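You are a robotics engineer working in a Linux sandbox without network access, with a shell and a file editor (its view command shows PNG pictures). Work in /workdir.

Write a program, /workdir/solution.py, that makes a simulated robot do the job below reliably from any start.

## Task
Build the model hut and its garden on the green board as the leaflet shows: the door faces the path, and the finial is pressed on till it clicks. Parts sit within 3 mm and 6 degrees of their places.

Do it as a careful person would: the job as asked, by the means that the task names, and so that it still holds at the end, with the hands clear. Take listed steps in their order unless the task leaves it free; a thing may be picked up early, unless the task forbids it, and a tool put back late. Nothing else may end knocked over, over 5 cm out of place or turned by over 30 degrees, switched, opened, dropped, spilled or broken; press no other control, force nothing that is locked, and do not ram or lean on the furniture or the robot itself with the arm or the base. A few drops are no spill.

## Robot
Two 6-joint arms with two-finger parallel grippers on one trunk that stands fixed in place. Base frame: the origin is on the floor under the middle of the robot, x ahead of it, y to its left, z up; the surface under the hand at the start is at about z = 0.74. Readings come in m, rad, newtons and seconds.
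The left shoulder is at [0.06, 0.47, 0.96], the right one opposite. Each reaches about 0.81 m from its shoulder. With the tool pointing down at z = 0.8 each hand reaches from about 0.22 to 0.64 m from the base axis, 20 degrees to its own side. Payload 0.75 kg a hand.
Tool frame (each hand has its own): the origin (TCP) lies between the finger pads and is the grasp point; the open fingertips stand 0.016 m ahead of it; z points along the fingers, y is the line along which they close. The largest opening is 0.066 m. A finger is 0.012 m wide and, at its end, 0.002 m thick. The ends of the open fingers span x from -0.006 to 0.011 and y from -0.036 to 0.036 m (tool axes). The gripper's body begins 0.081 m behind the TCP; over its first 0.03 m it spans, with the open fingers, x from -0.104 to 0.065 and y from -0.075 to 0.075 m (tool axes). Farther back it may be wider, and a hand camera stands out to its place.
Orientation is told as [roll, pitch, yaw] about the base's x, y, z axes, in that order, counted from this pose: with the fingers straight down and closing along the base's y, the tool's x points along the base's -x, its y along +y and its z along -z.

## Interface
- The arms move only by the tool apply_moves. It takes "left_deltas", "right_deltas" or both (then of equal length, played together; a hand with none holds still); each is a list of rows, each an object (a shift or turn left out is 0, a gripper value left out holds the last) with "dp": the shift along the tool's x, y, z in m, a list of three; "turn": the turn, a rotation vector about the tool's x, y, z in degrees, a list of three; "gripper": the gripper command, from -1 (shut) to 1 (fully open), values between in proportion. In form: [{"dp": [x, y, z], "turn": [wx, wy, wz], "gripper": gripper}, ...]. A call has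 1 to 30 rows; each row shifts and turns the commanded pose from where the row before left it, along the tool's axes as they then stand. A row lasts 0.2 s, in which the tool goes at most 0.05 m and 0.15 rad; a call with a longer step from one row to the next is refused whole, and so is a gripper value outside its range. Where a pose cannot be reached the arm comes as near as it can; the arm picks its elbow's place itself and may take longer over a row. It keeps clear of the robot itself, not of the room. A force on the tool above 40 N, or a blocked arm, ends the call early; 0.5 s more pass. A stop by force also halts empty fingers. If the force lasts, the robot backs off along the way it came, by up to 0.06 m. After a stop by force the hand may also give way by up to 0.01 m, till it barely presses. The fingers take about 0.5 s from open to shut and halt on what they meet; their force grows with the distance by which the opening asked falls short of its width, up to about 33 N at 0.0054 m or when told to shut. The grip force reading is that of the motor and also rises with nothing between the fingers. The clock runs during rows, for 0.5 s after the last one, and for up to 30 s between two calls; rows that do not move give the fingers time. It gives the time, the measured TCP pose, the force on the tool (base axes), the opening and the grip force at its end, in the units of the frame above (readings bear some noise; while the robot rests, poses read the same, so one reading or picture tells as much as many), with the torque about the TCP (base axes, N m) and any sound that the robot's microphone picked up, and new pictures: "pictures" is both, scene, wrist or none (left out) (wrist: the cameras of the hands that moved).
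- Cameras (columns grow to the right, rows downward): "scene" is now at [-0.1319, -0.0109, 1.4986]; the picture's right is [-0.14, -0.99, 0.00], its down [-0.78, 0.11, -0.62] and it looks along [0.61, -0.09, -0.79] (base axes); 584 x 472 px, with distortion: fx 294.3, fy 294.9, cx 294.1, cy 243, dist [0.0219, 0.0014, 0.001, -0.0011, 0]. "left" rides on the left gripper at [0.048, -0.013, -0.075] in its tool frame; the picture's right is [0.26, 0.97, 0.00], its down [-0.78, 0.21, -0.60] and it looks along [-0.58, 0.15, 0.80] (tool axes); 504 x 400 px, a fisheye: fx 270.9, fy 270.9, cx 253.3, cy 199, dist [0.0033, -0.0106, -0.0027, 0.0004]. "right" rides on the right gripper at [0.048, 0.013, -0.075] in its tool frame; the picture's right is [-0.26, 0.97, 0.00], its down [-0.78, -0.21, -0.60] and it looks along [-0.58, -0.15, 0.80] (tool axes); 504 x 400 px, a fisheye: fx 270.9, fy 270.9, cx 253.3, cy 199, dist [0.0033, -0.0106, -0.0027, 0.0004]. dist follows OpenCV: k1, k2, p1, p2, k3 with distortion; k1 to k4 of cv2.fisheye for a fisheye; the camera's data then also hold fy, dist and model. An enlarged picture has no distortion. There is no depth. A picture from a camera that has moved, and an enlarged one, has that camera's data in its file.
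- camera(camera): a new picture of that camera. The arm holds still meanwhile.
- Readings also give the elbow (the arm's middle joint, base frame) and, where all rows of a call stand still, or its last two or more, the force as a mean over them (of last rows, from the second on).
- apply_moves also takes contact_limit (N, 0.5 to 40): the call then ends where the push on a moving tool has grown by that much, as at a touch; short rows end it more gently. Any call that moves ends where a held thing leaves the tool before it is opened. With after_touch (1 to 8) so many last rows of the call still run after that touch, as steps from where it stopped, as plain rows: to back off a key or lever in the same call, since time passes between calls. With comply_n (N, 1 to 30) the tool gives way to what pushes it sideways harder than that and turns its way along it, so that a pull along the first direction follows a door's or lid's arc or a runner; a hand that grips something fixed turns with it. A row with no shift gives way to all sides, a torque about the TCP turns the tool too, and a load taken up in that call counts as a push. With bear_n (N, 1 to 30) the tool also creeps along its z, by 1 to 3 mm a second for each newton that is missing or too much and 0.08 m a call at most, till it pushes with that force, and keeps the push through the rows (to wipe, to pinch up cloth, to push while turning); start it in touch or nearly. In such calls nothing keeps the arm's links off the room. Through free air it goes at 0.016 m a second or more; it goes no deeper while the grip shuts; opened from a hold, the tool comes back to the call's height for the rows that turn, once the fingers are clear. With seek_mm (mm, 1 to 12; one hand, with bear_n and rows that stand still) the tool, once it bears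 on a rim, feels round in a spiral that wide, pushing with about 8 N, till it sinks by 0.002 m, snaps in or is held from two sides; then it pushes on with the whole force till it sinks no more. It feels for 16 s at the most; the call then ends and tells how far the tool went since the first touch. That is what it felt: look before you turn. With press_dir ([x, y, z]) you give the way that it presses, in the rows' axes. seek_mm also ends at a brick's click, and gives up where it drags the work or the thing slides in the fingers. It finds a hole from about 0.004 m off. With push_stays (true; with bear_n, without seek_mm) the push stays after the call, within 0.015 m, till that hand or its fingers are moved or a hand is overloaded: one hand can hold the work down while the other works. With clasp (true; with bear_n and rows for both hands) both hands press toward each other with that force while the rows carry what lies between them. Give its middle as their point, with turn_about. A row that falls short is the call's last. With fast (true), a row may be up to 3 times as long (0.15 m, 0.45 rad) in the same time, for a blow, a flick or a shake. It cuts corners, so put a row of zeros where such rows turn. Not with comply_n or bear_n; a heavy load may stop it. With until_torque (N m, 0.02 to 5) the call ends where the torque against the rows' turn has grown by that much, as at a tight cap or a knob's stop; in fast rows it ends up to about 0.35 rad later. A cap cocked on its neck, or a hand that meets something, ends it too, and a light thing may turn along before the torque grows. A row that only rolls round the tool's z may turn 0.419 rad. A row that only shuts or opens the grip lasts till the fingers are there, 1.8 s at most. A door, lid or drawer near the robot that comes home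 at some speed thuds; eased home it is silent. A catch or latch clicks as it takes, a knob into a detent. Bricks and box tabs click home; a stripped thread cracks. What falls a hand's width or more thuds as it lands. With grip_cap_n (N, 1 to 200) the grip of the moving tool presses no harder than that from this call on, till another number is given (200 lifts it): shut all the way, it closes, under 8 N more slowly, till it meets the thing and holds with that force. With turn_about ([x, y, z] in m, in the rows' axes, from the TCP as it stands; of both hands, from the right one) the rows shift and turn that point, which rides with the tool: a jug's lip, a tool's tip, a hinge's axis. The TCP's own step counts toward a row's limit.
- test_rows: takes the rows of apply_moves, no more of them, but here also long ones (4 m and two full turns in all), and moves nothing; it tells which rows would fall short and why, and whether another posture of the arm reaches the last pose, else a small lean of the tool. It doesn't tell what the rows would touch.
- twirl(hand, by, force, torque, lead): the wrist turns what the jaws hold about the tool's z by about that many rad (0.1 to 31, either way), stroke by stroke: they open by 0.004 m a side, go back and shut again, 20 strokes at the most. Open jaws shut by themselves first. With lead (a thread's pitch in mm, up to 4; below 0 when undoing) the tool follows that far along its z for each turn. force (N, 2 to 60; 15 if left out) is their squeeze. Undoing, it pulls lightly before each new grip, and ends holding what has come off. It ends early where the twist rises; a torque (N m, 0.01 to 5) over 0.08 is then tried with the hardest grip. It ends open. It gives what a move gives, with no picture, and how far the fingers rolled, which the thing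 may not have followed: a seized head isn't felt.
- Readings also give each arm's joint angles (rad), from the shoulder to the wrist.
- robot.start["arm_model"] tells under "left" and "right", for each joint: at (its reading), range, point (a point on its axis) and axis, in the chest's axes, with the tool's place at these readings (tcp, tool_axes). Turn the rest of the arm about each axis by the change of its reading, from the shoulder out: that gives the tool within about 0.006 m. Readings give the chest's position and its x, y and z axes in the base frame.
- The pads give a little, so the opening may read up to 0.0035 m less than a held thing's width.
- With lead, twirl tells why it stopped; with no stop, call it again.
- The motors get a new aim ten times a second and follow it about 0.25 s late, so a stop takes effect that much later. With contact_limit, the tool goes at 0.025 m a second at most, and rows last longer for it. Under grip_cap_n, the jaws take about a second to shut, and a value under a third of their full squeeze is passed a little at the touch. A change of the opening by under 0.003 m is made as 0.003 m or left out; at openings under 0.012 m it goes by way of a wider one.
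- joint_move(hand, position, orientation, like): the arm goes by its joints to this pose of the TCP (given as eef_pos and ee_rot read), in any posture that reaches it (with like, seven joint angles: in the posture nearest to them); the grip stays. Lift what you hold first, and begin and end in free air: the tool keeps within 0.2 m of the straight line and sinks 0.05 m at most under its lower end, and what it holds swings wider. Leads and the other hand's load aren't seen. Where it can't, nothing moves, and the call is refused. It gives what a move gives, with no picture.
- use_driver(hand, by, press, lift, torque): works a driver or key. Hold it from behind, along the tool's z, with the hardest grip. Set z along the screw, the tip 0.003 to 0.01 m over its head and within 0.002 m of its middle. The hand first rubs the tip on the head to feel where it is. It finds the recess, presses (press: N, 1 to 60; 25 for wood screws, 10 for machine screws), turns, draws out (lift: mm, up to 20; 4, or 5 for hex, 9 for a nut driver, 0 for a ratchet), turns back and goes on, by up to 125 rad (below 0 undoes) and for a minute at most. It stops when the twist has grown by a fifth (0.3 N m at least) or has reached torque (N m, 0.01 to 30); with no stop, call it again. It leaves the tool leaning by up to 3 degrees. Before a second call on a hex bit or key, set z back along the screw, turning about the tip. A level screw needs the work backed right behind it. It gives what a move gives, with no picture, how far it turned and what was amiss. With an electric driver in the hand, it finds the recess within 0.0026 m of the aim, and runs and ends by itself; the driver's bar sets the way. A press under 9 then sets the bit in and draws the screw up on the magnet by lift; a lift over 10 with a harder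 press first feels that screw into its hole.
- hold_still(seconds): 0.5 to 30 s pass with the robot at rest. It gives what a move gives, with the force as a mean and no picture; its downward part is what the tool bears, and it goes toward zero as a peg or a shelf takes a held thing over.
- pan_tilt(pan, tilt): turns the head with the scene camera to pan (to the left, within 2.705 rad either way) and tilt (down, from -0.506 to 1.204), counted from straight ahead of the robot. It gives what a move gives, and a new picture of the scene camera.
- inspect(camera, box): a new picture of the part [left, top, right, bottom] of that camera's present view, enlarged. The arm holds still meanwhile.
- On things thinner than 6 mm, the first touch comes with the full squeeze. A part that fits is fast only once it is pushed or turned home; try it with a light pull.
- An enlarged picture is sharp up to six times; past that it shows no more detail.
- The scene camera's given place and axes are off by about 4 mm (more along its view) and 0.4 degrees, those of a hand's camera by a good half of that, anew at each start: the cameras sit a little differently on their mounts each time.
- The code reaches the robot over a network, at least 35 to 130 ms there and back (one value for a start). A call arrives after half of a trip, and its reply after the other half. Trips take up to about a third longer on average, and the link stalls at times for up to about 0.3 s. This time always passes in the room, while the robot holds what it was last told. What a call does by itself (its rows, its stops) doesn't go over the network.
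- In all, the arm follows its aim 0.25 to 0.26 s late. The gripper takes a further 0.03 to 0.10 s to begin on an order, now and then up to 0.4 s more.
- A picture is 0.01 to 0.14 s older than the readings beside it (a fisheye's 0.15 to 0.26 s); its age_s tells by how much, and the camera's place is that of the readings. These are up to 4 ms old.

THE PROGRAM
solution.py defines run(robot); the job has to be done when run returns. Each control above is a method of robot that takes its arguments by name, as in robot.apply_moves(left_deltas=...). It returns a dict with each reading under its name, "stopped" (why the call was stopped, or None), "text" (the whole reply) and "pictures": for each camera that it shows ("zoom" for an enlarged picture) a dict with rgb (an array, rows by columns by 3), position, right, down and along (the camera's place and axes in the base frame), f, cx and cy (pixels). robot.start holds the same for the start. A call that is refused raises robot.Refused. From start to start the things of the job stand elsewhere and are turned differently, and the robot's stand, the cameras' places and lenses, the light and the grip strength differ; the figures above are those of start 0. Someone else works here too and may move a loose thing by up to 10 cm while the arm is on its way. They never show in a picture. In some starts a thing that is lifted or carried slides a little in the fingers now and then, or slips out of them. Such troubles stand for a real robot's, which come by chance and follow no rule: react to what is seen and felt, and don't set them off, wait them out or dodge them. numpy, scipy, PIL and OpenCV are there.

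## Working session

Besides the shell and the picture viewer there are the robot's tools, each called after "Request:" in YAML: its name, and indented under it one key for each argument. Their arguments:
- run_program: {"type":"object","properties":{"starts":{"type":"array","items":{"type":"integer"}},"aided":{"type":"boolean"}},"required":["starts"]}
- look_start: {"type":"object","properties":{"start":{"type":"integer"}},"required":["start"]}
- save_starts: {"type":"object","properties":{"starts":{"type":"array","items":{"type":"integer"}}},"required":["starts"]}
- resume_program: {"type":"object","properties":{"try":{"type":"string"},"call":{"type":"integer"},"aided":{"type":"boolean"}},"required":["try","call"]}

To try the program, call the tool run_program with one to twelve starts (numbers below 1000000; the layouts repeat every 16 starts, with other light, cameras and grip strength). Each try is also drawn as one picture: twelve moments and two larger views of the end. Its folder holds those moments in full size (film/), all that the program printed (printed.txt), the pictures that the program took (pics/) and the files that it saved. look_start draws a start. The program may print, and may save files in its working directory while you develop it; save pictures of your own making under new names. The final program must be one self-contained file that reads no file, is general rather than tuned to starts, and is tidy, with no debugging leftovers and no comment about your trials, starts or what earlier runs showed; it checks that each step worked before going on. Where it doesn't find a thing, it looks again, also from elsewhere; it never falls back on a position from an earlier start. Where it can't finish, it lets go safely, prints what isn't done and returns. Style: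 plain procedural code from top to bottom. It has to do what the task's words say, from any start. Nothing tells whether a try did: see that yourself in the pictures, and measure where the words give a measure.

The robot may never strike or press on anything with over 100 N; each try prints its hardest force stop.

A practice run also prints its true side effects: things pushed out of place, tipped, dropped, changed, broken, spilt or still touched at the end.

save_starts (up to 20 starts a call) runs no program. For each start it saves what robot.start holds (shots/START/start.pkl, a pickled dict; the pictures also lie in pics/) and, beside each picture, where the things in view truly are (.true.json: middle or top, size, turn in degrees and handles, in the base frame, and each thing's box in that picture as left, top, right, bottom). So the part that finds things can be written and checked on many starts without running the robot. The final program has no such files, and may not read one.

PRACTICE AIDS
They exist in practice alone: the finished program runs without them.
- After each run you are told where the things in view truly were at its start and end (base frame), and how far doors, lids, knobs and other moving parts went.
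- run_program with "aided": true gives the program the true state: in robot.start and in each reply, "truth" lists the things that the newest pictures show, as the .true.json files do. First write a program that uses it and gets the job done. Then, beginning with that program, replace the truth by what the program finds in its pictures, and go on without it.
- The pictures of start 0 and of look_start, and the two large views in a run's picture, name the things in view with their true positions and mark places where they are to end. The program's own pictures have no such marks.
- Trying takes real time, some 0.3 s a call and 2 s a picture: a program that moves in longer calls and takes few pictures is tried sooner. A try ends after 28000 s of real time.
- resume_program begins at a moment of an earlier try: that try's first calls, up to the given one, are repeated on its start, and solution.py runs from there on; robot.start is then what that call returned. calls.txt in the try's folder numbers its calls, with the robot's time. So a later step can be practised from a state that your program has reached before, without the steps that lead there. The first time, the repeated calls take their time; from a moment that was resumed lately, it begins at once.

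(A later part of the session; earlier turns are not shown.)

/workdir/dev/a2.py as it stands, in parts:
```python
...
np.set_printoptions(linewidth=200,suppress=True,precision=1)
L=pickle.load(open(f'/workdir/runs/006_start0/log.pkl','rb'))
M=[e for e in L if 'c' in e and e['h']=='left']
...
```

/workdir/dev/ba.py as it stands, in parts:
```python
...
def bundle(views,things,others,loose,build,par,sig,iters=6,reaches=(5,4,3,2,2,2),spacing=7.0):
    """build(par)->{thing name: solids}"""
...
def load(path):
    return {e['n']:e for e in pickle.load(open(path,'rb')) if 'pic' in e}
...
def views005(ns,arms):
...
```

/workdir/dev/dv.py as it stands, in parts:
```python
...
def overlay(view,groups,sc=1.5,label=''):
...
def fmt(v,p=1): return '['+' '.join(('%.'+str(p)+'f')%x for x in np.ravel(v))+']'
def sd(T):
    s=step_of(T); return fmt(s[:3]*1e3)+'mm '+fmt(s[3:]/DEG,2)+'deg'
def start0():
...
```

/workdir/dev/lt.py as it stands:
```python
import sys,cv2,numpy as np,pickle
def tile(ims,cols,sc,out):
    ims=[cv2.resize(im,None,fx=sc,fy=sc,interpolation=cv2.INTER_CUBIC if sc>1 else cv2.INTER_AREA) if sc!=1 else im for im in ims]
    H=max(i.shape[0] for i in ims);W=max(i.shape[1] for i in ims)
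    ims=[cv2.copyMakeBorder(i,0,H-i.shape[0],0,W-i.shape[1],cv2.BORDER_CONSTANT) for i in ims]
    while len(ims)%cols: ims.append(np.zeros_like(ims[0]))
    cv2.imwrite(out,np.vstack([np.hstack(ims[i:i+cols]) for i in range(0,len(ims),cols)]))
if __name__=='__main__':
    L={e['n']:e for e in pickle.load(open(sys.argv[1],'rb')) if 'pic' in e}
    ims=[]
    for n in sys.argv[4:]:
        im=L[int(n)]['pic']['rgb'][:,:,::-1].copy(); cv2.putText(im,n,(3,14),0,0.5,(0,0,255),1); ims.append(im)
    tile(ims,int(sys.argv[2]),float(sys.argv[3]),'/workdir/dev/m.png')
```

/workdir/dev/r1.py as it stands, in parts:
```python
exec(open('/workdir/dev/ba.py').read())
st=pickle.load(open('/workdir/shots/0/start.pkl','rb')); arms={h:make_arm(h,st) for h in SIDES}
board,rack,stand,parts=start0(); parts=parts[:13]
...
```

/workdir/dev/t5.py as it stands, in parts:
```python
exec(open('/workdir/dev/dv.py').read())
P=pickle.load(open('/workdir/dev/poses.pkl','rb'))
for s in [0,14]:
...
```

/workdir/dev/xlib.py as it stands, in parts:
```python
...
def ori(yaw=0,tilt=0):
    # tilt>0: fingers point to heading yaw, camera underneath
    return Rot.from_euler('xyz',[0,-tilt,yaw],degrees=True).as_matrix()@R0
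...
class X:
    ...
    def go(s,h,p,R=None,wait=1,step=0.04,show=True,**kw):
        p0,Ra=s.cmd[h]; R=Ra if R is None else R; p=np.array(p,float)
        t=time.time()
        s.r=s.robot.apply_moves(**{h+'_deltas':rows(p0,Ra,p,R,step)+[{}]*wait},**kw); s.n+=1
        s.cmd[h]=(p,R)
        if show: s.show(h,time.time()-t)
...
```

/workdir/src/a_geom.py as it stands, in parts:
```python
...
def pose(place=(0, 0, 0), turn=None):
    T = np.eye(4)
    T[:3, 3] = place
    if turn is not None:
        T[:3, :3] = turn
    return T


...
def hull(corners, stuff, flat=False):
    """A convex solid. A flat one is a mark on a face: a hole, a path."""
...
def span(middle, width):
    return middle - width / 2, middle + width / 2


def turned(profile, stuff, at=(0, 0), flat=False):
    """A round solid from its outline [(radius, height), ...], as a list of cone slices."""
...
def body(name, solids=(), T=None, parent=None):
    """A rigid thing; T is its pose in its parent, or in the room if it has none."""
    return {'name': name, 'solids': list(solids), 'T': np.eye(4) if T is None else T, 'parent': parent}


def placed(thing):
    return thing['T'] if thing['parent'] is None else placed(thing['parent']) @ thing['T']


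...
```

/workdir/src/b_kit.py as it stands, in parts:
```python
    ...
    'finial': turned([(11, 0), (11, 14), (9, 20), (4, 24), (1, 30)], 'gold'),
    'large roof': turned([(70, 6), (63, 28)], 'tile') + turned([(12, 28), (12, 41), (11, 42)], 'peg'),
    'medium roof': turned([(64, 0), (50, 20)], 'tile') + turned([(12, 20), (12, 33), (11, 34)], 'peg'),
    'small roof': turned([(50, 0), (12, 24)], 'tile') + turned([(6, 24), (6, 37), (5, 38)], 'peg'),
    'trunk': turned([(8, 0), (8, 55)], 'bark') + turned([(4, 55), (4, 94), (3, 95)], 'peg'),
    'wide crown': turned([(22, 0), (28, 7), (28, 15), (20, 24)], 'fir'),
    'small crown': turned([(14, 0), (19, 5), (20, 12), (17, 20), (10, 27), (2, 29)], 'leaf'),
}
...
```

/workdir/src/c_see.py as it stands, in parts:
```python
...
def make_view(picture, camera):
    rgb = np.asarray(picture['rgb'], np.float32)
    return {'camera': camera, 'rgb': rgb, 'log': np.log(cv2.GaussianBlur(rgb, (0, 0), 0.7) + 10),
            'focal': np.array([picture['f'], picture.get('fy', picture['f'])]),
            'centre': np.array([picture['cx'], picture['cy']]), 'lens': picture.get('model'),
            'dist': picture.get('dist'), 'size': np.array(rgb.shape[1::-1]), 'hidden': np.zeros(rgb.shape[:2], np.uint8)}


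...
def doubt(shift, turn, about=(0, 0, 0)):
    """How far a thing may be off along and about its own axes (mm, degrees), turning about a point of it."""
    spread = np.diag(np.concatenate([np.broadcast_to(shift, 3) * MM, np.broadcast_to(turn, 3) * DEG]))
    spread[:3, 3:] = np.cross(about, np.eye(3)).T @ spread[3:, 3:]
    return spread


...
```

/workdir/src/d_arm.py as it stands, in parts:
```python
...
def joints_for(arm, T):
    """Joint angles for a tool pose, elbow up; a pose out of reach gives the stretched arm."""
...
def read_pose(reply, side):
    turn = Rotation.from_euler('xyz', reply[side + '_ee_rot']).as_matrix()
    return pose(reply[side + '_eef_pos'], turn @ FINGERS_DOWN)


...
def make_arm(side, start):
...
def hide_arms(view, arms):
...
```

View /workdir/dev/m.png

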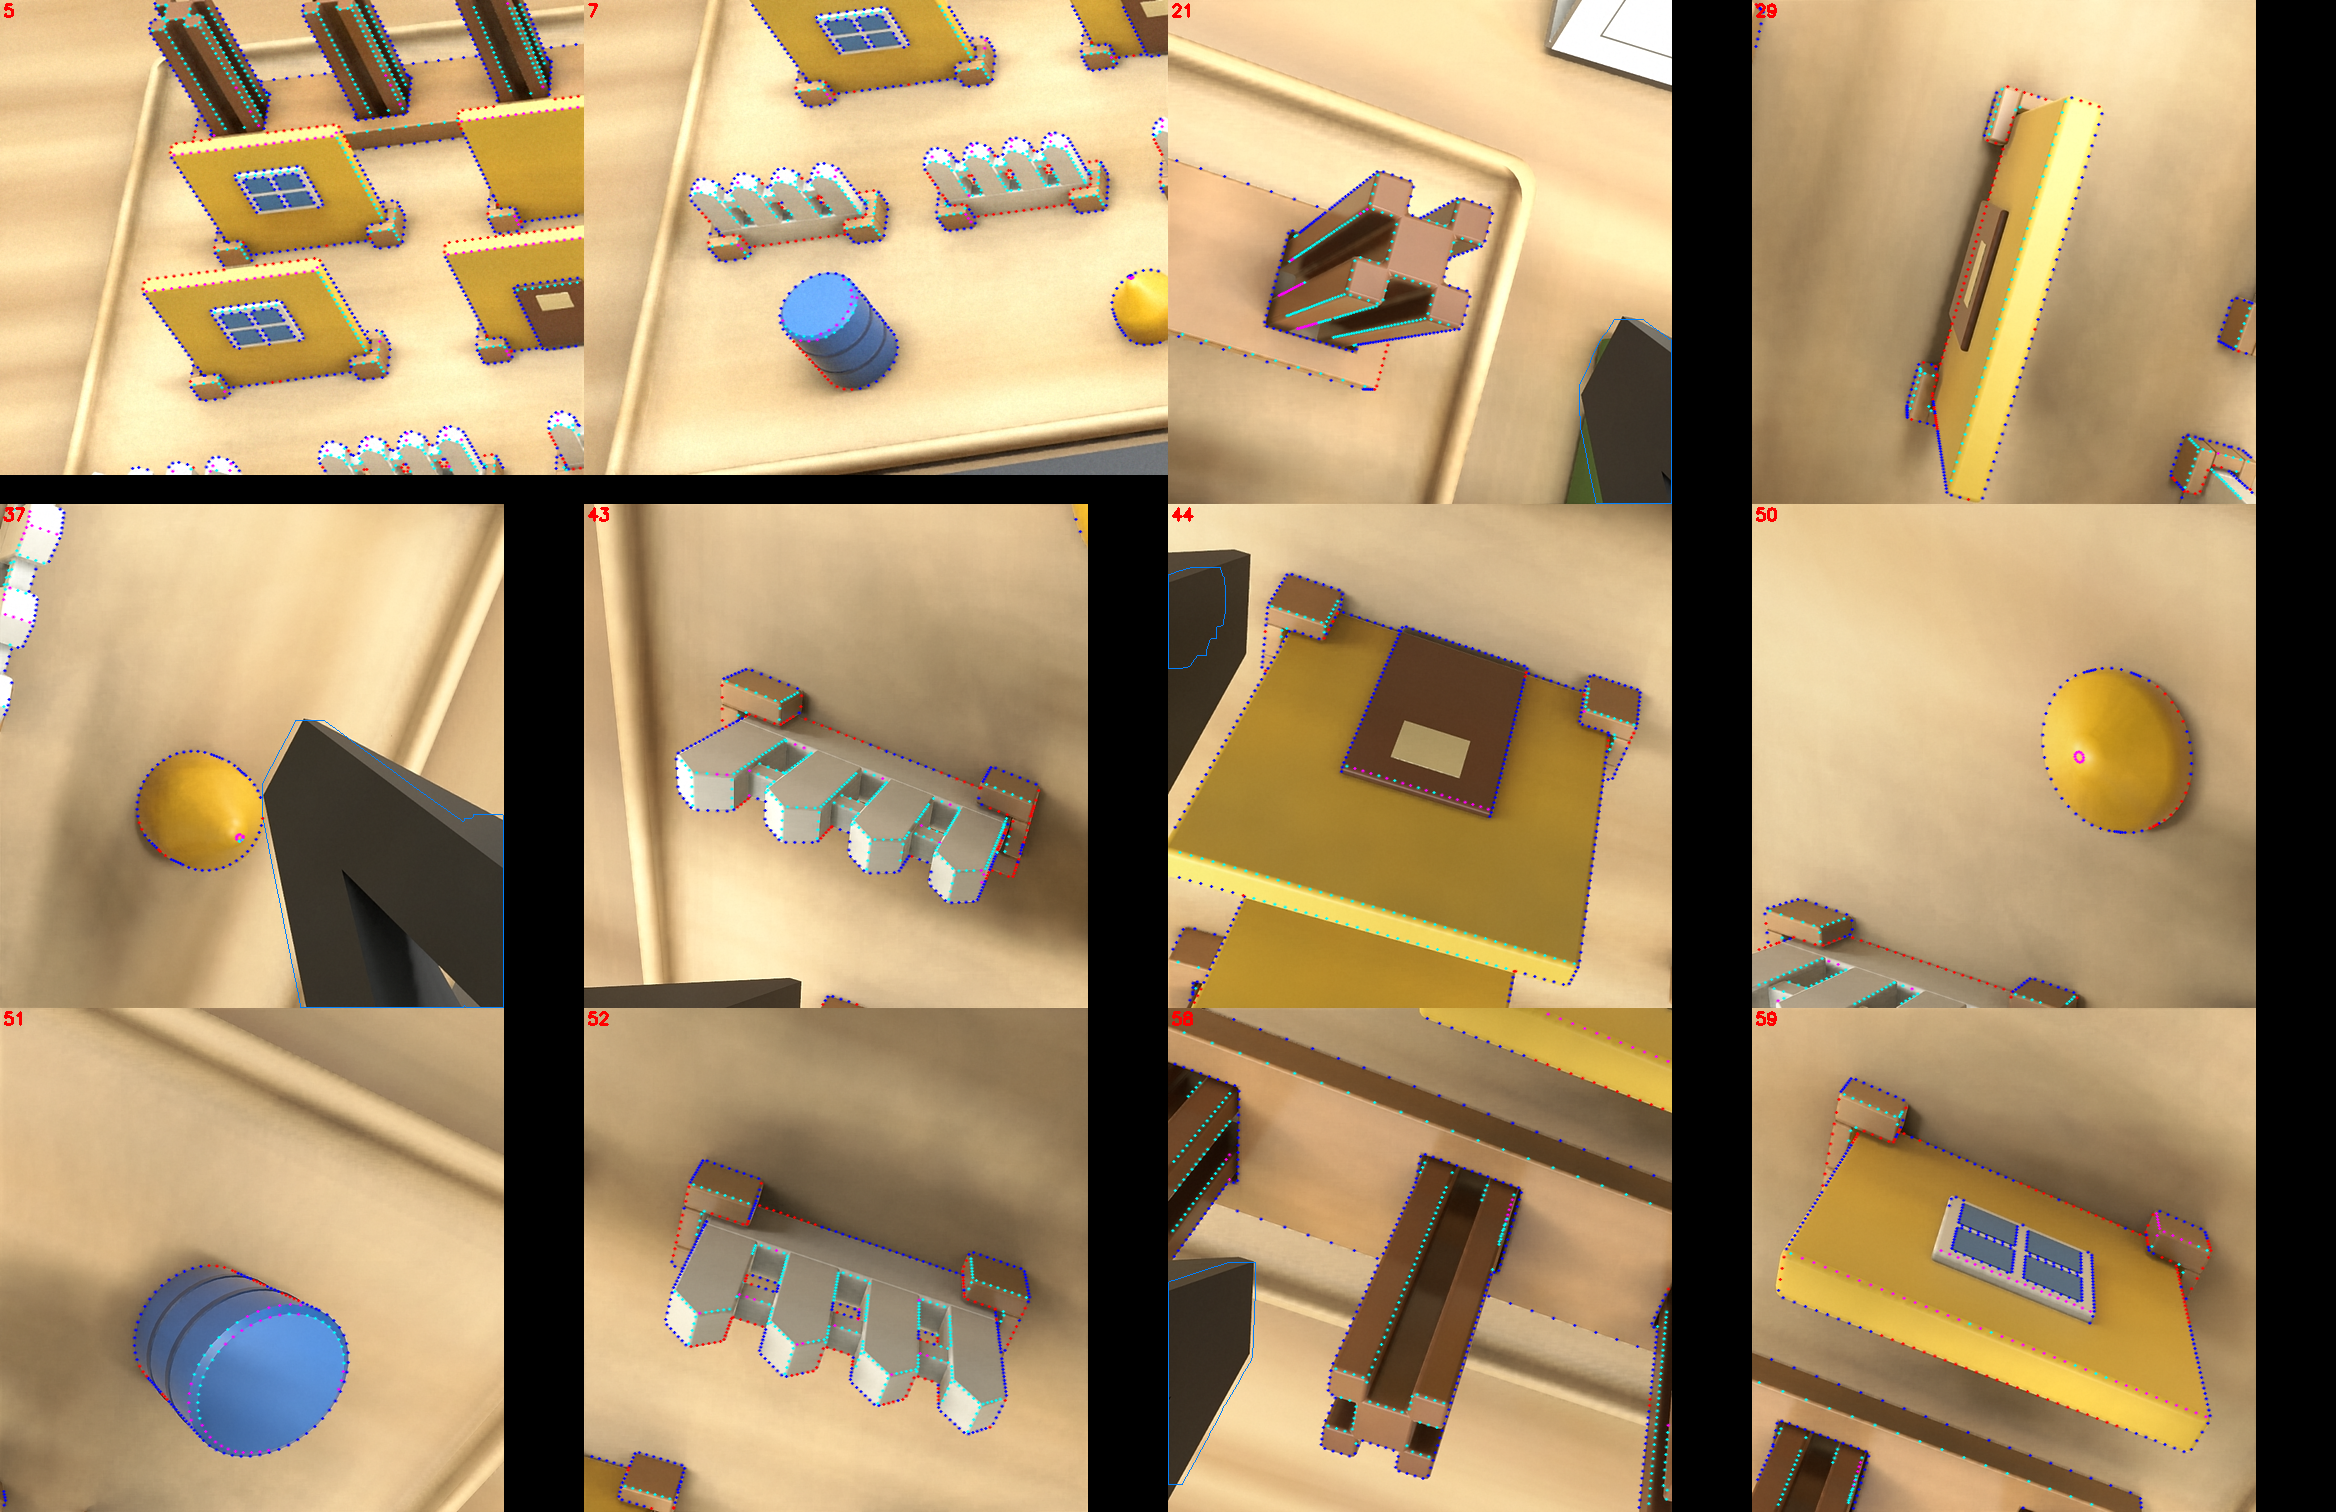

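```bash
cd /workdir; cat > dev/r2.py <<'EOF'
exec(open('/workdir/dev/ba.py').read())
st=pickle.load(open('/workdir/shots/0/start.pkl','rb')); arms={h:make_arm(h,st) for h in SIDES}
board,rack,stand,parts=start0(); parts=parts[13:]
par=dict(l0=70,lz0=6,l1=63,lz1=28,lp=12,lh=42,m0=64,m1=50,mz1=20,mp=12,mh=34,s0=50,sm=31,s1=12,sz1=24,sp=6,sh=38,ch=1,tr=8,tz=55,tp=4,th=95,
 w0=22,w1=28,wz1=7,wz2=15,w3=20,wh=24,wo=4.5,c0=14,c1=19,c2=20,c3=17,c4=10,c5=2,cz=29,sw=36,sz=12)
def build(p):
    globals().update({'_'+k:v for k,v in p.items()})
    return {'large roof': turned([(_l0,_lz0),(_l1,_lz1)],'tile')+turned([(_lp,_lz1),(_lp,_lh-_ch),(_lp-_ch,_lh)],'peg'),
    'medium roof': turned([(_m0,0),(_m1,_mz1)],'tile')+turned([(_mp,_mz1),(_mp,_mh-_ch),(_mp-_ch,_mh)],'peg'),
    'small roof': turned([(_s0,0),(_sm,12),(_s1,_sz1)],'tile')+turned([(_sp,_sz1),(_sp,_sh-_ch),(_sp-_ch,_sh)],'peg'),
    'trunk': turned([(_tr,0),(_tr,_tz)],'bark')+turned([(_tp,_tz),(_tp,_th-1),(_tp-1,_th)],'peg'),
    'wide crown': turned([(_w0,0),(_w1,_wz1),(_w1,_wz2),(_w3,_wh)],'fir')+turned([(_wo,_wh),(_wo,_wh+.05)],'dark',flat=True),
    'small crown': turned([(_c0,0),(_c1,5),(_c2,12),(_c3,20),(_c4,26),(_c5,_cz)],'leaf'),
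    'stand':[box(span(0,_sw),span(0,_sw),(0,_sz),'holder')]}
views,cams=views005([9,10,11,12,64,65,66,67,71,72,73,77,78,79,83,84,88,89],arms)
things=parts+[stand]
for t in things: t['solids']=build(par)[t['name']]
for c in cams.values():
    vs=[v for v in views if v['camera']['parent'] is c]
    r=fit(vs if c['name']=='head' else vs[:2],things,[(c,doubt(3,0.3 if c['name']=='head' else 0.7))])
    print(c['name'],fmt([r[id(t)][0] for t in things]),sd(c['T']))
for v in views: v['scale']=max(1,v['focal'][0]/(1200 if v['n']<20 else 450))
loose=[(c,doubt(1.5,0.3)) for c in cams.values()]+[(t,doubt((0.4,0.4,0.01),(0.05,0.05,0.3))) for t in things]
sig={k:3 for k in par}; sig.update(lh=0.3,mh=0.3,sh=0.3,th=0.4,wh=0.3,cz=0.5)
for _ in range(2): groups=bundle(views,things,[],loose,build,par,sig,reaches=(7,6,4,3,2,2))
for t in things: print(t['name'],sd(t['T']))
tile([overlay(v,groups,1,str(v['n'])) for v in views if v['n'] in(9,10,11,12,65,66,72,73,78,79,84,89)],4,0.85,'/workdir/dev/m.png')
EOF
cat > dev/r3.py <<'EOF'
exec(open('/workdir/dev/ba.py').read())
P=pickle.load(open('/workdir/dev/poses.pkl','rb'))
par=dict(L=260,W=200,H=20,so=21,hx=-35,hy=30,hs=38,sl=53,sw=7,sy=-80,f0=-92.5,f1=25,f2=92.5,tr=8.5,tx=90,ty=52,br=13.5,bx=66,by=-22,p0=23,p1=11,py0=-99,py1=-10,px=-35)
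def build(p):
    globals().update({'_'+k:v for k,v in p.items()})
    top=(20,20.05)
    s=[box(span(0,_L),span(0,_W),(20-_H,20),'lawn')]
    s+=[box(span(_hx+a*_hs,_so),span(_hy+b*_hs,_so),top,'hole',True) for a in(-1,1) for b in(-1,1)]
    s+=[box(span(x,_sl),span(_sy,_sw),top,'hole',True) for x in(_f0,_f1,_f2)]
    s+=turned([(_tr,20),(_tr,20.05)],'hole',(_tx,_ty),True)+turned([(_br,20),(_br,20.05)],'hole',(_bx,_by),True)
    return {'board':s+[hull([(x,y,z) for x,y in[(_px-_p0,_py0),(_px+_p0,_py0),(_px+_p1,_py1),(_px-_p1,_py1)] for z in top],'path',True)]}
board=start0()[0]
views,cams=views005([13,14,15,16],{})
fit(views,[board],[(cams['scene'],doubt(3,0.3))])
loose=[(cams['scene'],doubt(3,0.3))]
st=pickle.load(open('/workdir/shots/0/start.pkl','rb')); arms={h:make_arm(h,st) for h in SIDES}
L=load('/workdir/runs/006_start0/log.pkl')
for e in P:
    if e['s']==0 and e['tag']=='pose' and e['h']=='right':
        arm=arms['right']; arm['hand']['T']=e['true']; arm['q']=e['q']
        v=make_view(L[e['n']]['pic'],arm['camera']); hide_arms(v,[arm]); v['camera']=body('c',T=placed(arm['camera'])); v['n']=e['n']
        views.append(v); loose.append((v['camera'],doubt(1,0.3)))
sig={k:1 for k in par}; sig.update(L=0.1,W=0.1)
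groups=bundle(views,[board],[],loose,build,par,sig,reaches=(3,3,2,2,2,2),spacing=4)
groups=bundle(views[:4],[board],[],loose[:1],build,par,sig,reaches=(3,3,2,2,2,2),spacing=4)
EOF
python3 dev/r3.py & python3 dev/r2.py; wait
```

```text
median miss 0.12390700727701187 share 0.9706182065217391
L=260.03(0.09), W=199.99(0.09), H=18.00(0.28), so=20.78(0.04), hx=-35.02(0.06), hy=29.97(0.07), hs=38.01(0.03), sl=53.11(0.16), sw=6.72(0.06), sy=-80.03(0.08), f0=-92.14(0.15), f1=24.89(0.14), f2=91.99(0.17), tr=8.26(0.07), tx=90.01(0.12), ty=51.98(0.13), br=13.42(0.05), bx=65.97(0.09), by=-22.06(0.10), p0=23.28(0.09), p1=11.15(0.06), py0=-99.11(0.17), py1=-10.74(0.09), px=-34.65(0.07)
median miss 0.14525625109672546 share 0.9422972237343494
L=260.03(0.10), W=199.99(0.10), H=17.82(0.33), so=20.82(0.06), hx=-35.03(0.08), hy=29.94(0.10), hs=38.01(0.04), sl=53.17(0.21), sw=6.68(0.08), sy=-79.99(0.14), f0=-92.14(0.20), f1=24.87(0.19), f2=91.95(0.21), tr=8.33(0.10), tx=90.03(0.16), ty=52.01(0.18), br=13.46(0.07), bx=65.97(0.12), by=-22.03(0.15), p0=23.35(0.14), p1=11.07(0.10), py0=-99.07(0.21), py1=-10.68(0.15), px=-34.60(0.10)
head [0.4 0.9 0.9 0.8 0.3 0.7 0.9] [10.2 5.5 -4.2]mm [0.26 -0.24 -0.62]deg
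hand [0.7 0.0 0.0 0.9 1.0 0.7 0.8] [458.6 -434.8 873.8]mm [-0.93 177.78 -2.91]deg
hand [0.8 1.0 0.6 0.0 0.3 0.8 0.9] [424.6 -384.0 837.4]mm [77.28 135.35 -14.82]deg
hand [0.4 1.0 0.9 0.9 0.4 1.0 1.0] [352.2 -341.2 834.8]mm [-2.35 148.80 3.08]deg
hand [0.7 0.7 0.4 1.0 0.3 0.5 0.8] [368.6 -351.7 833.4]mm [135.20 94.92 -19.82]deg
hand [0.6 0.5 1.0 0.0 0.9 0.0 0.0] [324.6 -382.9 829.5]mm [-125.61 103.31 24.41]deg
median miss 0.19754555821418762 share 0.5849021779254338
l0=70.31(0.12), lz0=9.36(0.30), l1=63.68(0.13), lz1=27.03(0.21), lp=13.84(0.14), lh=41.89(0.22), m0=64.20(0.10), m1=49.33(0.14), mz1=19.61(0.19), mp=13.99(0.10), mh=33.80(0.20), s0=50.18(0.09), sm=37.36(0.41), s1=14.86(0.70), sz1=26.88(0.56), sp=7.01(0.24), sh=37.86(0.25), ch=1.82(0.20), tr=7.98(0.06), tz=54.72(0.32), tp=3.97(0.07), th=94.66(0.26), w0=23.53(0.50), w1=27.97(0.07), wz1=12.27(1.00), wz2=15.40(0.25), w3=20.97(0.08), wh=23.68(0.17), wo=4.36(0.20), c0=15.66(0.32), c1=19.39(0.13), c2=20.00(0.09), c3=16.50(0.16), c4=10.38(0.42), c5=2.00(3.00), cz=29.00(0.50), sw=35.53(0.14), sz=13.53(0.20)
median miss 0.19085162473743117 share 0.5868029739776952
l0=70.32(0.12), lz0=9.35(0.30), l1=63.69(0.13), lz1=26.97(0.21), lp=13.83(0.14), lh=41.74(0.21), m0=64.18(0.10), m1=49.32(0.14), mz1=19.62(0.19), mp=14.00(0.10), mh=33.67(0.19), s0=50.19(0.09), sm=37.39(0.42), s1=14.06(0.70), sz1=27.64(0.55), sp=6.99(0.23), sh=37.72(0.24), ch=1.70(0.19), tr=7.98(0.06), tz=54.60(0.33), tp=3.97(0.07), th=94.49(0.26), w0=23.84(0.46), w1=27.98(0.07), wz1=14.11(0.86), wz2=15.34(0.25), w3=20.98(0.08), wh=23.54(0.17), wo=4.36(0.20), c0=15.72(0.32), c1=19.35(0.13), c2=20.02(0.09), c3=16.52(0.17), c4=10.32(0.44), c5=2.00(3.00), cz=29.00(0.50), sw=35.53(0.14), sz=13.53(0.20)
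large roof [476.0 -300.9 744.0]mm [-0.01 -0.00 -83.00]deg
medium roof [311.9 -316.6 744.0]mm [0.02 -0.06 -83.00]deg
small roof [295.8 -456.0 744.0]mm [-0.01 -0.01 -83.00]deg
trunk [538.2 -434.1 744.0]mm [0.01 0.01 -83.00]deg
wide crown [406.4 -451.9 744.0]mm [-0.00 0.00 -83.00]deg
small crown [481.7 -441.3 744.0]mm [0.00 -0.00 -83.00]deg
stand [537.9 -434.0 744.0]mm [0.00 -0.01 -82.93]deg
```

View /workdir/dev/m.png

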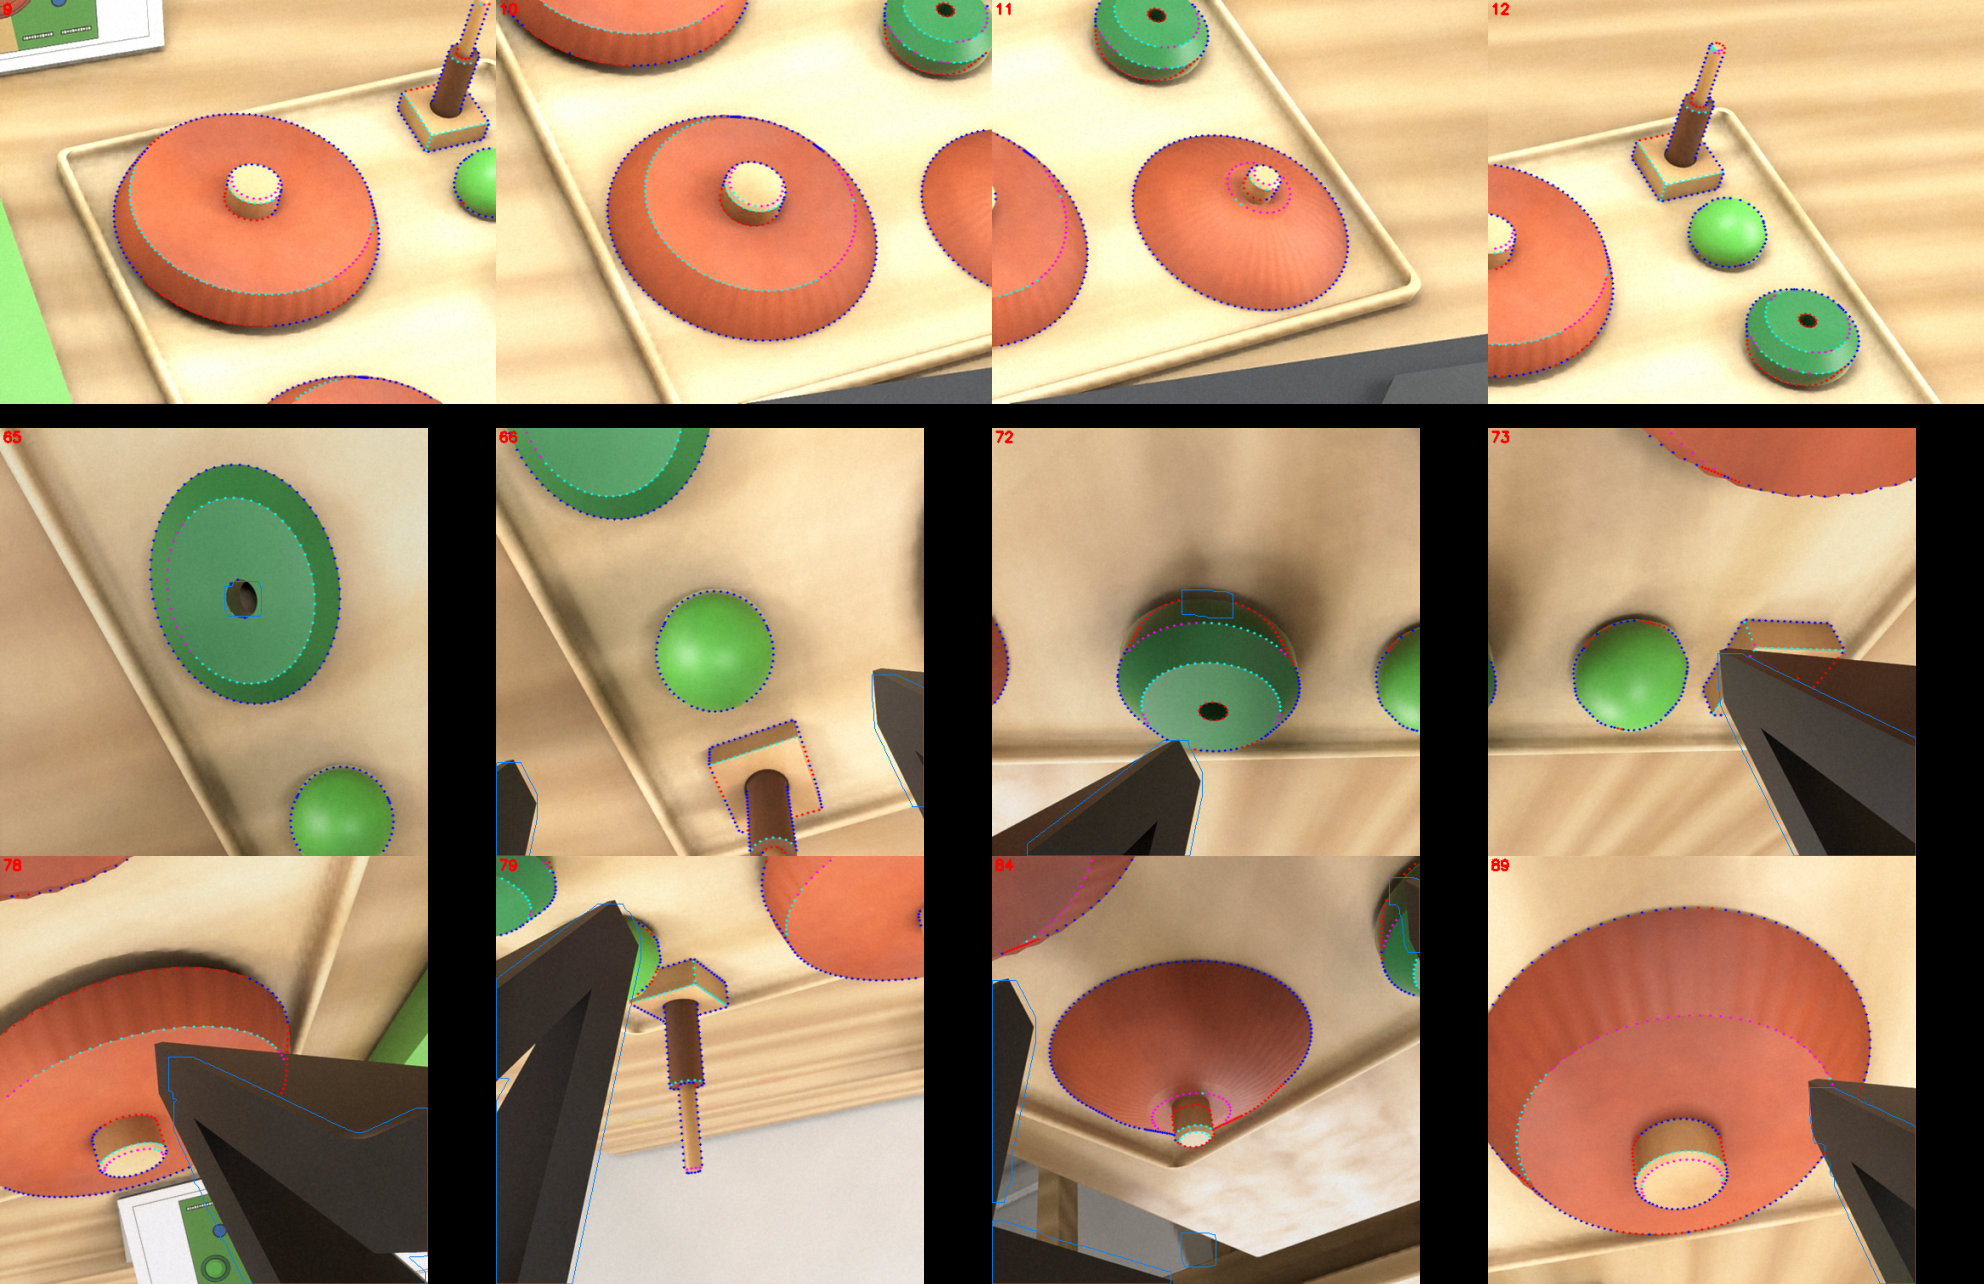

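```bash
cd /workdir; cat > dev/t6.py <<'EOF'
exec(open('/workdir/dev/dv.py').read())
L=pickle.load(open('/workdir/runs/006_start7/log.pkl','rb'))
arm={'shoulder':np.array([0.06,0.47,0.96])}
E=[e for e in L if e.get('h')=='left']
i0=[i for i in range(1,len(E)) if (np.abs(E[i]['c']-E[i-1]['c'])>1e-9).sum()==1][0]
print(fmt(E[i0]['c'],2))
q0=E[i0-1]['c']
for i in range(i0-1,i0+42):
    e=E[i]; q=joints_for(arm,read_pose(e['r'],'left'))
    print('%.1f'%e['r']['t'],'cmd',' '.join('%5.1f'%x for x in (e['c']-q0)*1e3),' q',' '.join('%5.1f'%x for x in (q-q0)*1e3))
EOF
python3 dev/t6.py
```

```text
[-0.82 0.91 -0.73 0.09 1.26 2.54]
50.7 cmd   0.0   0.0   0.0   0.0   0.0   0.0  q  -4.0   6.0 -22.9   2.5  11.0   0.2
51.5 cmd  18.0   0.0   0.0   0.0   0.0   0.0  q  15.7   8.5 -23.8   2.2  11.6   0.9
52.5 cmd  21.0   0.0   0.0   0.0   0.0   0.0  q  16.3   8.7 -23.2   3.8  11.9   0.9
53.2 cmd  22.2   0.0   0.0   0.0   0.0   0.0  q  16.6   9.6 -25.0   3.0  14.6  -1.4
54.0 cmd -13.8   0.0   0.0   0.0   0.0   0.0  q -13.2   7.6 -19.7   2.5  12.2  -1.4
54.8 cmd -16.8   0.0   0.0   0.0   0.0   0.0  q -15.8   7.9 -20.4   2.5  12.6  -2.0
55.5 cmd -18.0   0.0   0.0   0.0   0.0   0.0  q -15.9   7.6 -19.6   2.6  12.0  -2.2
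56.3 cmd   0.0   0.0   0.0   0.0   0.0   0.0  q  -0.8   8.3 -10.9   0.5   1.3   1.8
57.1 cmd   0.0 -18.0   0.0   0.0   0.0   0.0  q  -0.9   7.8 -10.3   1.3   4.0   0.3
57.9 cmd   0.0 -21.0   0.0   0.0   0.0   0.0  q  -0.4   8.1 -12.3  -0.4   9.5   1.5
58.6 cmd   0.0 -22.2   0.0   0.0   0.0   0.0  q  -1.0   8.7 -18.9   0.7  14.0   1.2
59.4 cmd   0.0  13.8   0.0   0.0   0.0   0.0  q  -0.7  14.8 -17.4   1.2   9.0   2.6
60.2 cmd   0.0  16.8   0.0   0.0   0.0   0.0  q  -0.7  14.8  -7.9   0.3   1.0   2.1
60.9 cmd   0.0  18.0   0.0   0.0   0.0   0.0  q  -0.7  15.0  -7.6   0.3   0.6   2.0
61.7 cmd   0.0   0.0   0.0   0.0   0.0   0.0  q  -1.0  14.8  -6.4   1.3   3.9   0.4
62.5 cmd   0.0   0.0 -18.0   0.0   0.0   0.0  q  -0.5  15.4 -13.4   0.1   6.0   2.7
63.3 cmd   0.0   0.0 -21.0   0.0   0.0   0.0  q  -0.4  15.2 -24.8   0.4   8.2   1.7
64.0 cmd   0.0   0.0 -22.2   0.0   0.0   0.0  q  -1.1  15.3 -27.4   1.0  10.0   1.1
64.8 cmd   0.0   0.0  13.8   0.0   0.0   0.0  q  -1.4  14.9 -12.3   2.1  10.3   0.3
65.6 cmd   0.0   0.0  16.8   0.0   0.0   0.0  q  -1.5  14.0   6.7   2.2   6.6   0.6
66.3 cmd   0.0   0.0  18.0   0.0   0.0   0.0  q  -1.4  15.7   3.8   1.8   9.9   1.0
67.1 cmd   0.0   0.0   0.0   0.0   0.0   0.0  q  -0.8  14.2  -0.4  -2.1   7.0   1.2
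67.9 cmd   0.0   0.0   0.0  45.0   0.0   0.0  q  -0.5  14.4  -9.5  36.8   7.3   2.0
68.8 cmd   0.0   0.0   0.0  52.5   0.0   0.0  q  -1.5  14.1  -9.3  49.8   8.5  -1.1
69.5 cmd   0.0   0.0   0.0  55.5   0.0   0.0  q  -1.3  14.4 -10.2  49.7   9.1  -0.8
70.2 cmd   0.0   0.0   0.0 -34.5   0.0   0.0  q  -1.1  15.2 -12.4 -24.3  12.2  -1.6
71.1 cmd   0.0   0.0   0.0 -42.0   0.0   0.0  q  -1.1  14.4 -11.4 -36.1   7.8  -1.2
71.8 cmd   0.0   0.0   0.0 -45.0   0.0   0.0  q  -0.7  13.6 -10.2 -40.5   6.9  -1.6
72.9 cmd   0.0   0.0   0.0   0.0   0.0   0.0  q  -0.9  13.6  -4.2  -1.7   0.8  -1.7
73.7 cmd   0.0   0.0   0.0   0.0  45.0   0.0  q  -0.6  13.2 -10.0  -0.8  47.9  -0.6
74.5 cmd   0.0   0.0   0.0   0.0  52.5   0.0  q  -0.6  14.7 -13.4  -1.1  52.0  -0.2
75.2 cmd   0.0   0.0   0.0   0.0  55.5   0.0  q  -0.9  12.7  -8.3   4.0  55.9  -2.0
76.0 cmd   0.0   0.0   0.0   0.0 -34.5   0.0  q  -0.5  12.6  -9.9  -0.1 -25.2  -1.1
76.8 cmd   0.0   0.0   0.0   0.0 -42.0   0.0  q  -0.9  11.7  -8.3   1.2 -29.9  -0.0
77.5 cmd   0.0   0.0   0.0   0.0 -45.0   0.0  q  -1.1  14.0 -14.3   2.0 -26.8  -2.0
78.3 cmd   0.0   0.0   0.0   0.0  -0.0   0.0  q  -1.5  12.9  -1.9   2.9 -11.0  -2.0
79.1 cmd   0.0   0.0   0.0   0.0  -0.0  45.0  q  -1.5  13.9  -3.0   3.3   1.9  40.6
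79.9 cmd   0.0   0.0   0.0   0.0  -0.0  52.5  q  -1.5  13.9  -3.7   3.0   2.4  42.7
80.6 cmd   0.0   0.0   0.0   0.0  -0.0  55.5  q  -1.5  13.8  -3.8   3.0   2.7  42.7
81.4 cmd   0.0   0.0   0.0   0.0  -0.0 -34.5  q  -1.1  13.9  -6.9   1.7   8.3 -33.3
82.2 cmd   0.0   0.0   0.0   0.0  -0.0 -42.0  q  -1.0  12.5  -4.7   1.5   4.9 -42.2
82.9 cmd   0.0   0.0   0.0   0.0  -0.0 -45.0  q  -1.0  13.3  -6.2   1.5   5.6 -42.1
83.7 cmd   0.0   0.0   0.0   0.0  -0.0   0.0  q  -1.2  13.4  -5.9   4.6   4.7 -10.7
```

```bash
cd /workdir; cat > dev/e5.py <<'EOF'
def run(robot):
    x=X(robot); h='left'
    x.go('right',[0.3,-0.5,1.1],ori(),show=0)
    out=[]
    def rec(tag,r):
        out.append((tag,x.cmd[h],{k:v for k,v in r.items() if k!='pictures'}))
    def step(d,tag,n=1,wait=0,**kw):
        p,R=x.cmd[h]; d=np.array(d)*1e-3
        x.r=robot.apply_moves(left_deltas=[{'dp':list(R.T@d/n)}]*n+[{}]*wait,**kw); x.cmd[h]=(p+d,R); rec(tag,x.r)
    for p,R in [([0.42,0.05,0.86],ori(-50,15)),([0.40,0.30,0.88],ori(0,0))]:
        x.go(h,np.array(p)+[0,0,0.05],R,show=0); x.go(h,p,R,show=0,wait=0); rec('go',x.r)
        for i in range(6): rec('hold',robot.hold_still(seconds=0.5))
        for i in range(6): step([0,0,0],'zero')
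        for ax in range(3):
            for s in(-1,1):
                for i in range(8 if ax<2 else 12): step(np.eye(3)[ax]*s*(1 if ax<2 else 1.5),'xyz'[ax],wait=1)
        for i in range(4): rec('hold',robot.hold_still(seconds=2))
    pickle.dump(out,open('log.pkl','wb'))
EOF
cat dev/xlib.py dev/e5.py > solution.py
```

```text
(no output)
```

Request:
run_program:
  starts: [7]

```text
start 7: the program ran to its end; ended at 159 s after 149 calls; force stops 0; side effects: none; picture: runs/007_start7/film.png
truly, at the start (base frame, m): green garden board middle [0.507, 0.002, 0.75], turned -89.0 degrees; grooved corner post middle [0.62, 0.395, 0.784], turned -90.0 degrees; grooved corner post middle [0.62, 0.335, 0.784], turned -90.0 degrees; grooved corner post middle [0.62, 0.275, 0.784], turned -90.0 degrees; grooved corner post middle [0.62, 0.215, 0.784], turned -90.0 degrees; plain wall panel middle [0.555, 0.25, 0.779], turned -90.0 degrees; window wall panel middle [0.49, 0.36, 0.779], turned -90.0 degrees; window wall panel middle [0.555, 0.36, 0.779], turned -90.0 degrees; door wall panel middle [0.49, 0.25, 0.779], turned -90.0 degrees; large roof tier middle [0.596, -0.268, 0.765], turned -97.0 degrees; medium roof tier middle [0.433, -0.244, 0.761], turned -97.0 degrees; small roof tier middle [0.385, -0.376, 0.763], turned -97.0 degrees; tree trunk middle [0.625, -0.412, 0.791], turned -97.0 degrees; wide tree crown middle [0.493, -0.398, 0.756], turned -97.0 degrees; small tree crown middle [0.568, -0.406, 0.758], turned -97.0 degrees; rain barrel middle [0.37, 0.36, 0.765], turned -90.0 degrees
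truly, at the end (base frame, m): green garden board middle [0.507, 0.002, 0.75], turned -89.0 degrees; grooved corner post middle [0.62, 0.395, 0.784], turned -90.0 degrees; grooved corner post middle [0.62, 0.335, 0.784], turned -90.0 degrees; grooved corner post middle [0.62, 0.275, 0.784], turned -90.0 degrees; grooved corner post middle [0.62, 0.215, 0.784], turned -90.0 degrees; plain wall panel middle [0.555, 0.25, 0.779], turned -90.0 degrees; window wall panel middle [0.49, 0.36, 0.779], turned -90.0 degrees; window wall panel middle [0.555, 0.36, 0.779], turned -90.0 degrees; door wall panel middle [0.49, 0.25, 0.779], turned -90.0 degrees; large roof tier middle [0.596, -0.268, 0.765], turned -97.0 degrees; medium roof tier middle [0.433, -0.244, 0.761], turned -97.0 degrees; small roof tier middle [0.385, -0.376, 0.763], turned -97.0 degrees; tree trunk middle [0.625, -0.412, 0.791], turned -97.0 degrees; wide tree crown middle [0.493, -0.398, 0.756], turned -97.0 degrees; small tree crown middle [0.568, -0.406, 0.758], turned -97.0 degrees; rain barrel middle [0.37, 0.36, 0.765], turned -90.0 degrees
```

```bash
cd /workdir; cat > dev/t7.py <<'EOF'
exec(open('/workdir/dev/dv.py').read())
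import matplotlib; matplotlib.use('Agg'); import matplotlib.pyplot as plt
L=pickle.load(open(sys.argv[1],'rb'))
arm={'shoulder':np.array([0.06,0.47,0.96])}
fig,ax=plt.subplots(9,2,figsize=(18,14))
for k,E in enumerate([L[:len(L)//2],L[len(L)//2:]]):
    C=np.array([np.r_[c[0],joints_for(arm,pose(*c))] for t,c,r in E]); Q=np.array([np.r_[r['left_eef_pos'],joints_for(arm,read_pose(r,'left'))] for t,c,r in E])
    J=np.array([r['left_joint angles'] for t,c,r in E]); J=np.c_[-J[:,0],J[:,1],J[:,3]-np.pi/2,-J[:,4],J[:,5],-J[:,6]]
    for j in range(9):
        ax[j,k].plot((C-C[0])[:,j]*1e3,'.-'); ax[j,k].plot((Q-C[0])[:,j]*1e3,'.-'); ax[j,k].set_ylabel('x y z q0 q1 q2 q3 q4 q5'.split()[j]); ax[j,k].grid()
        if j>2: ax[j,k].plot((J[:,j-3]-C[0,j])*1e3,'x')
plt.tight_layout(); plt.savefig('/workdir/dev/m.png',dpi=90)
EOF
python3 dev/t7.py runs/007_start7/log.pkl
```

```text
Traceback (most recent call last):
  File "/workdir/dev/t7.py", line 2, in <module>
    import matplotlib; matplotlib.use('Agg'); import matplotlib.pyplot as plt
    ^^^^^^^^^^^^^^^^^
ModuleNotFoundError: No module named 'matplotlib'
```

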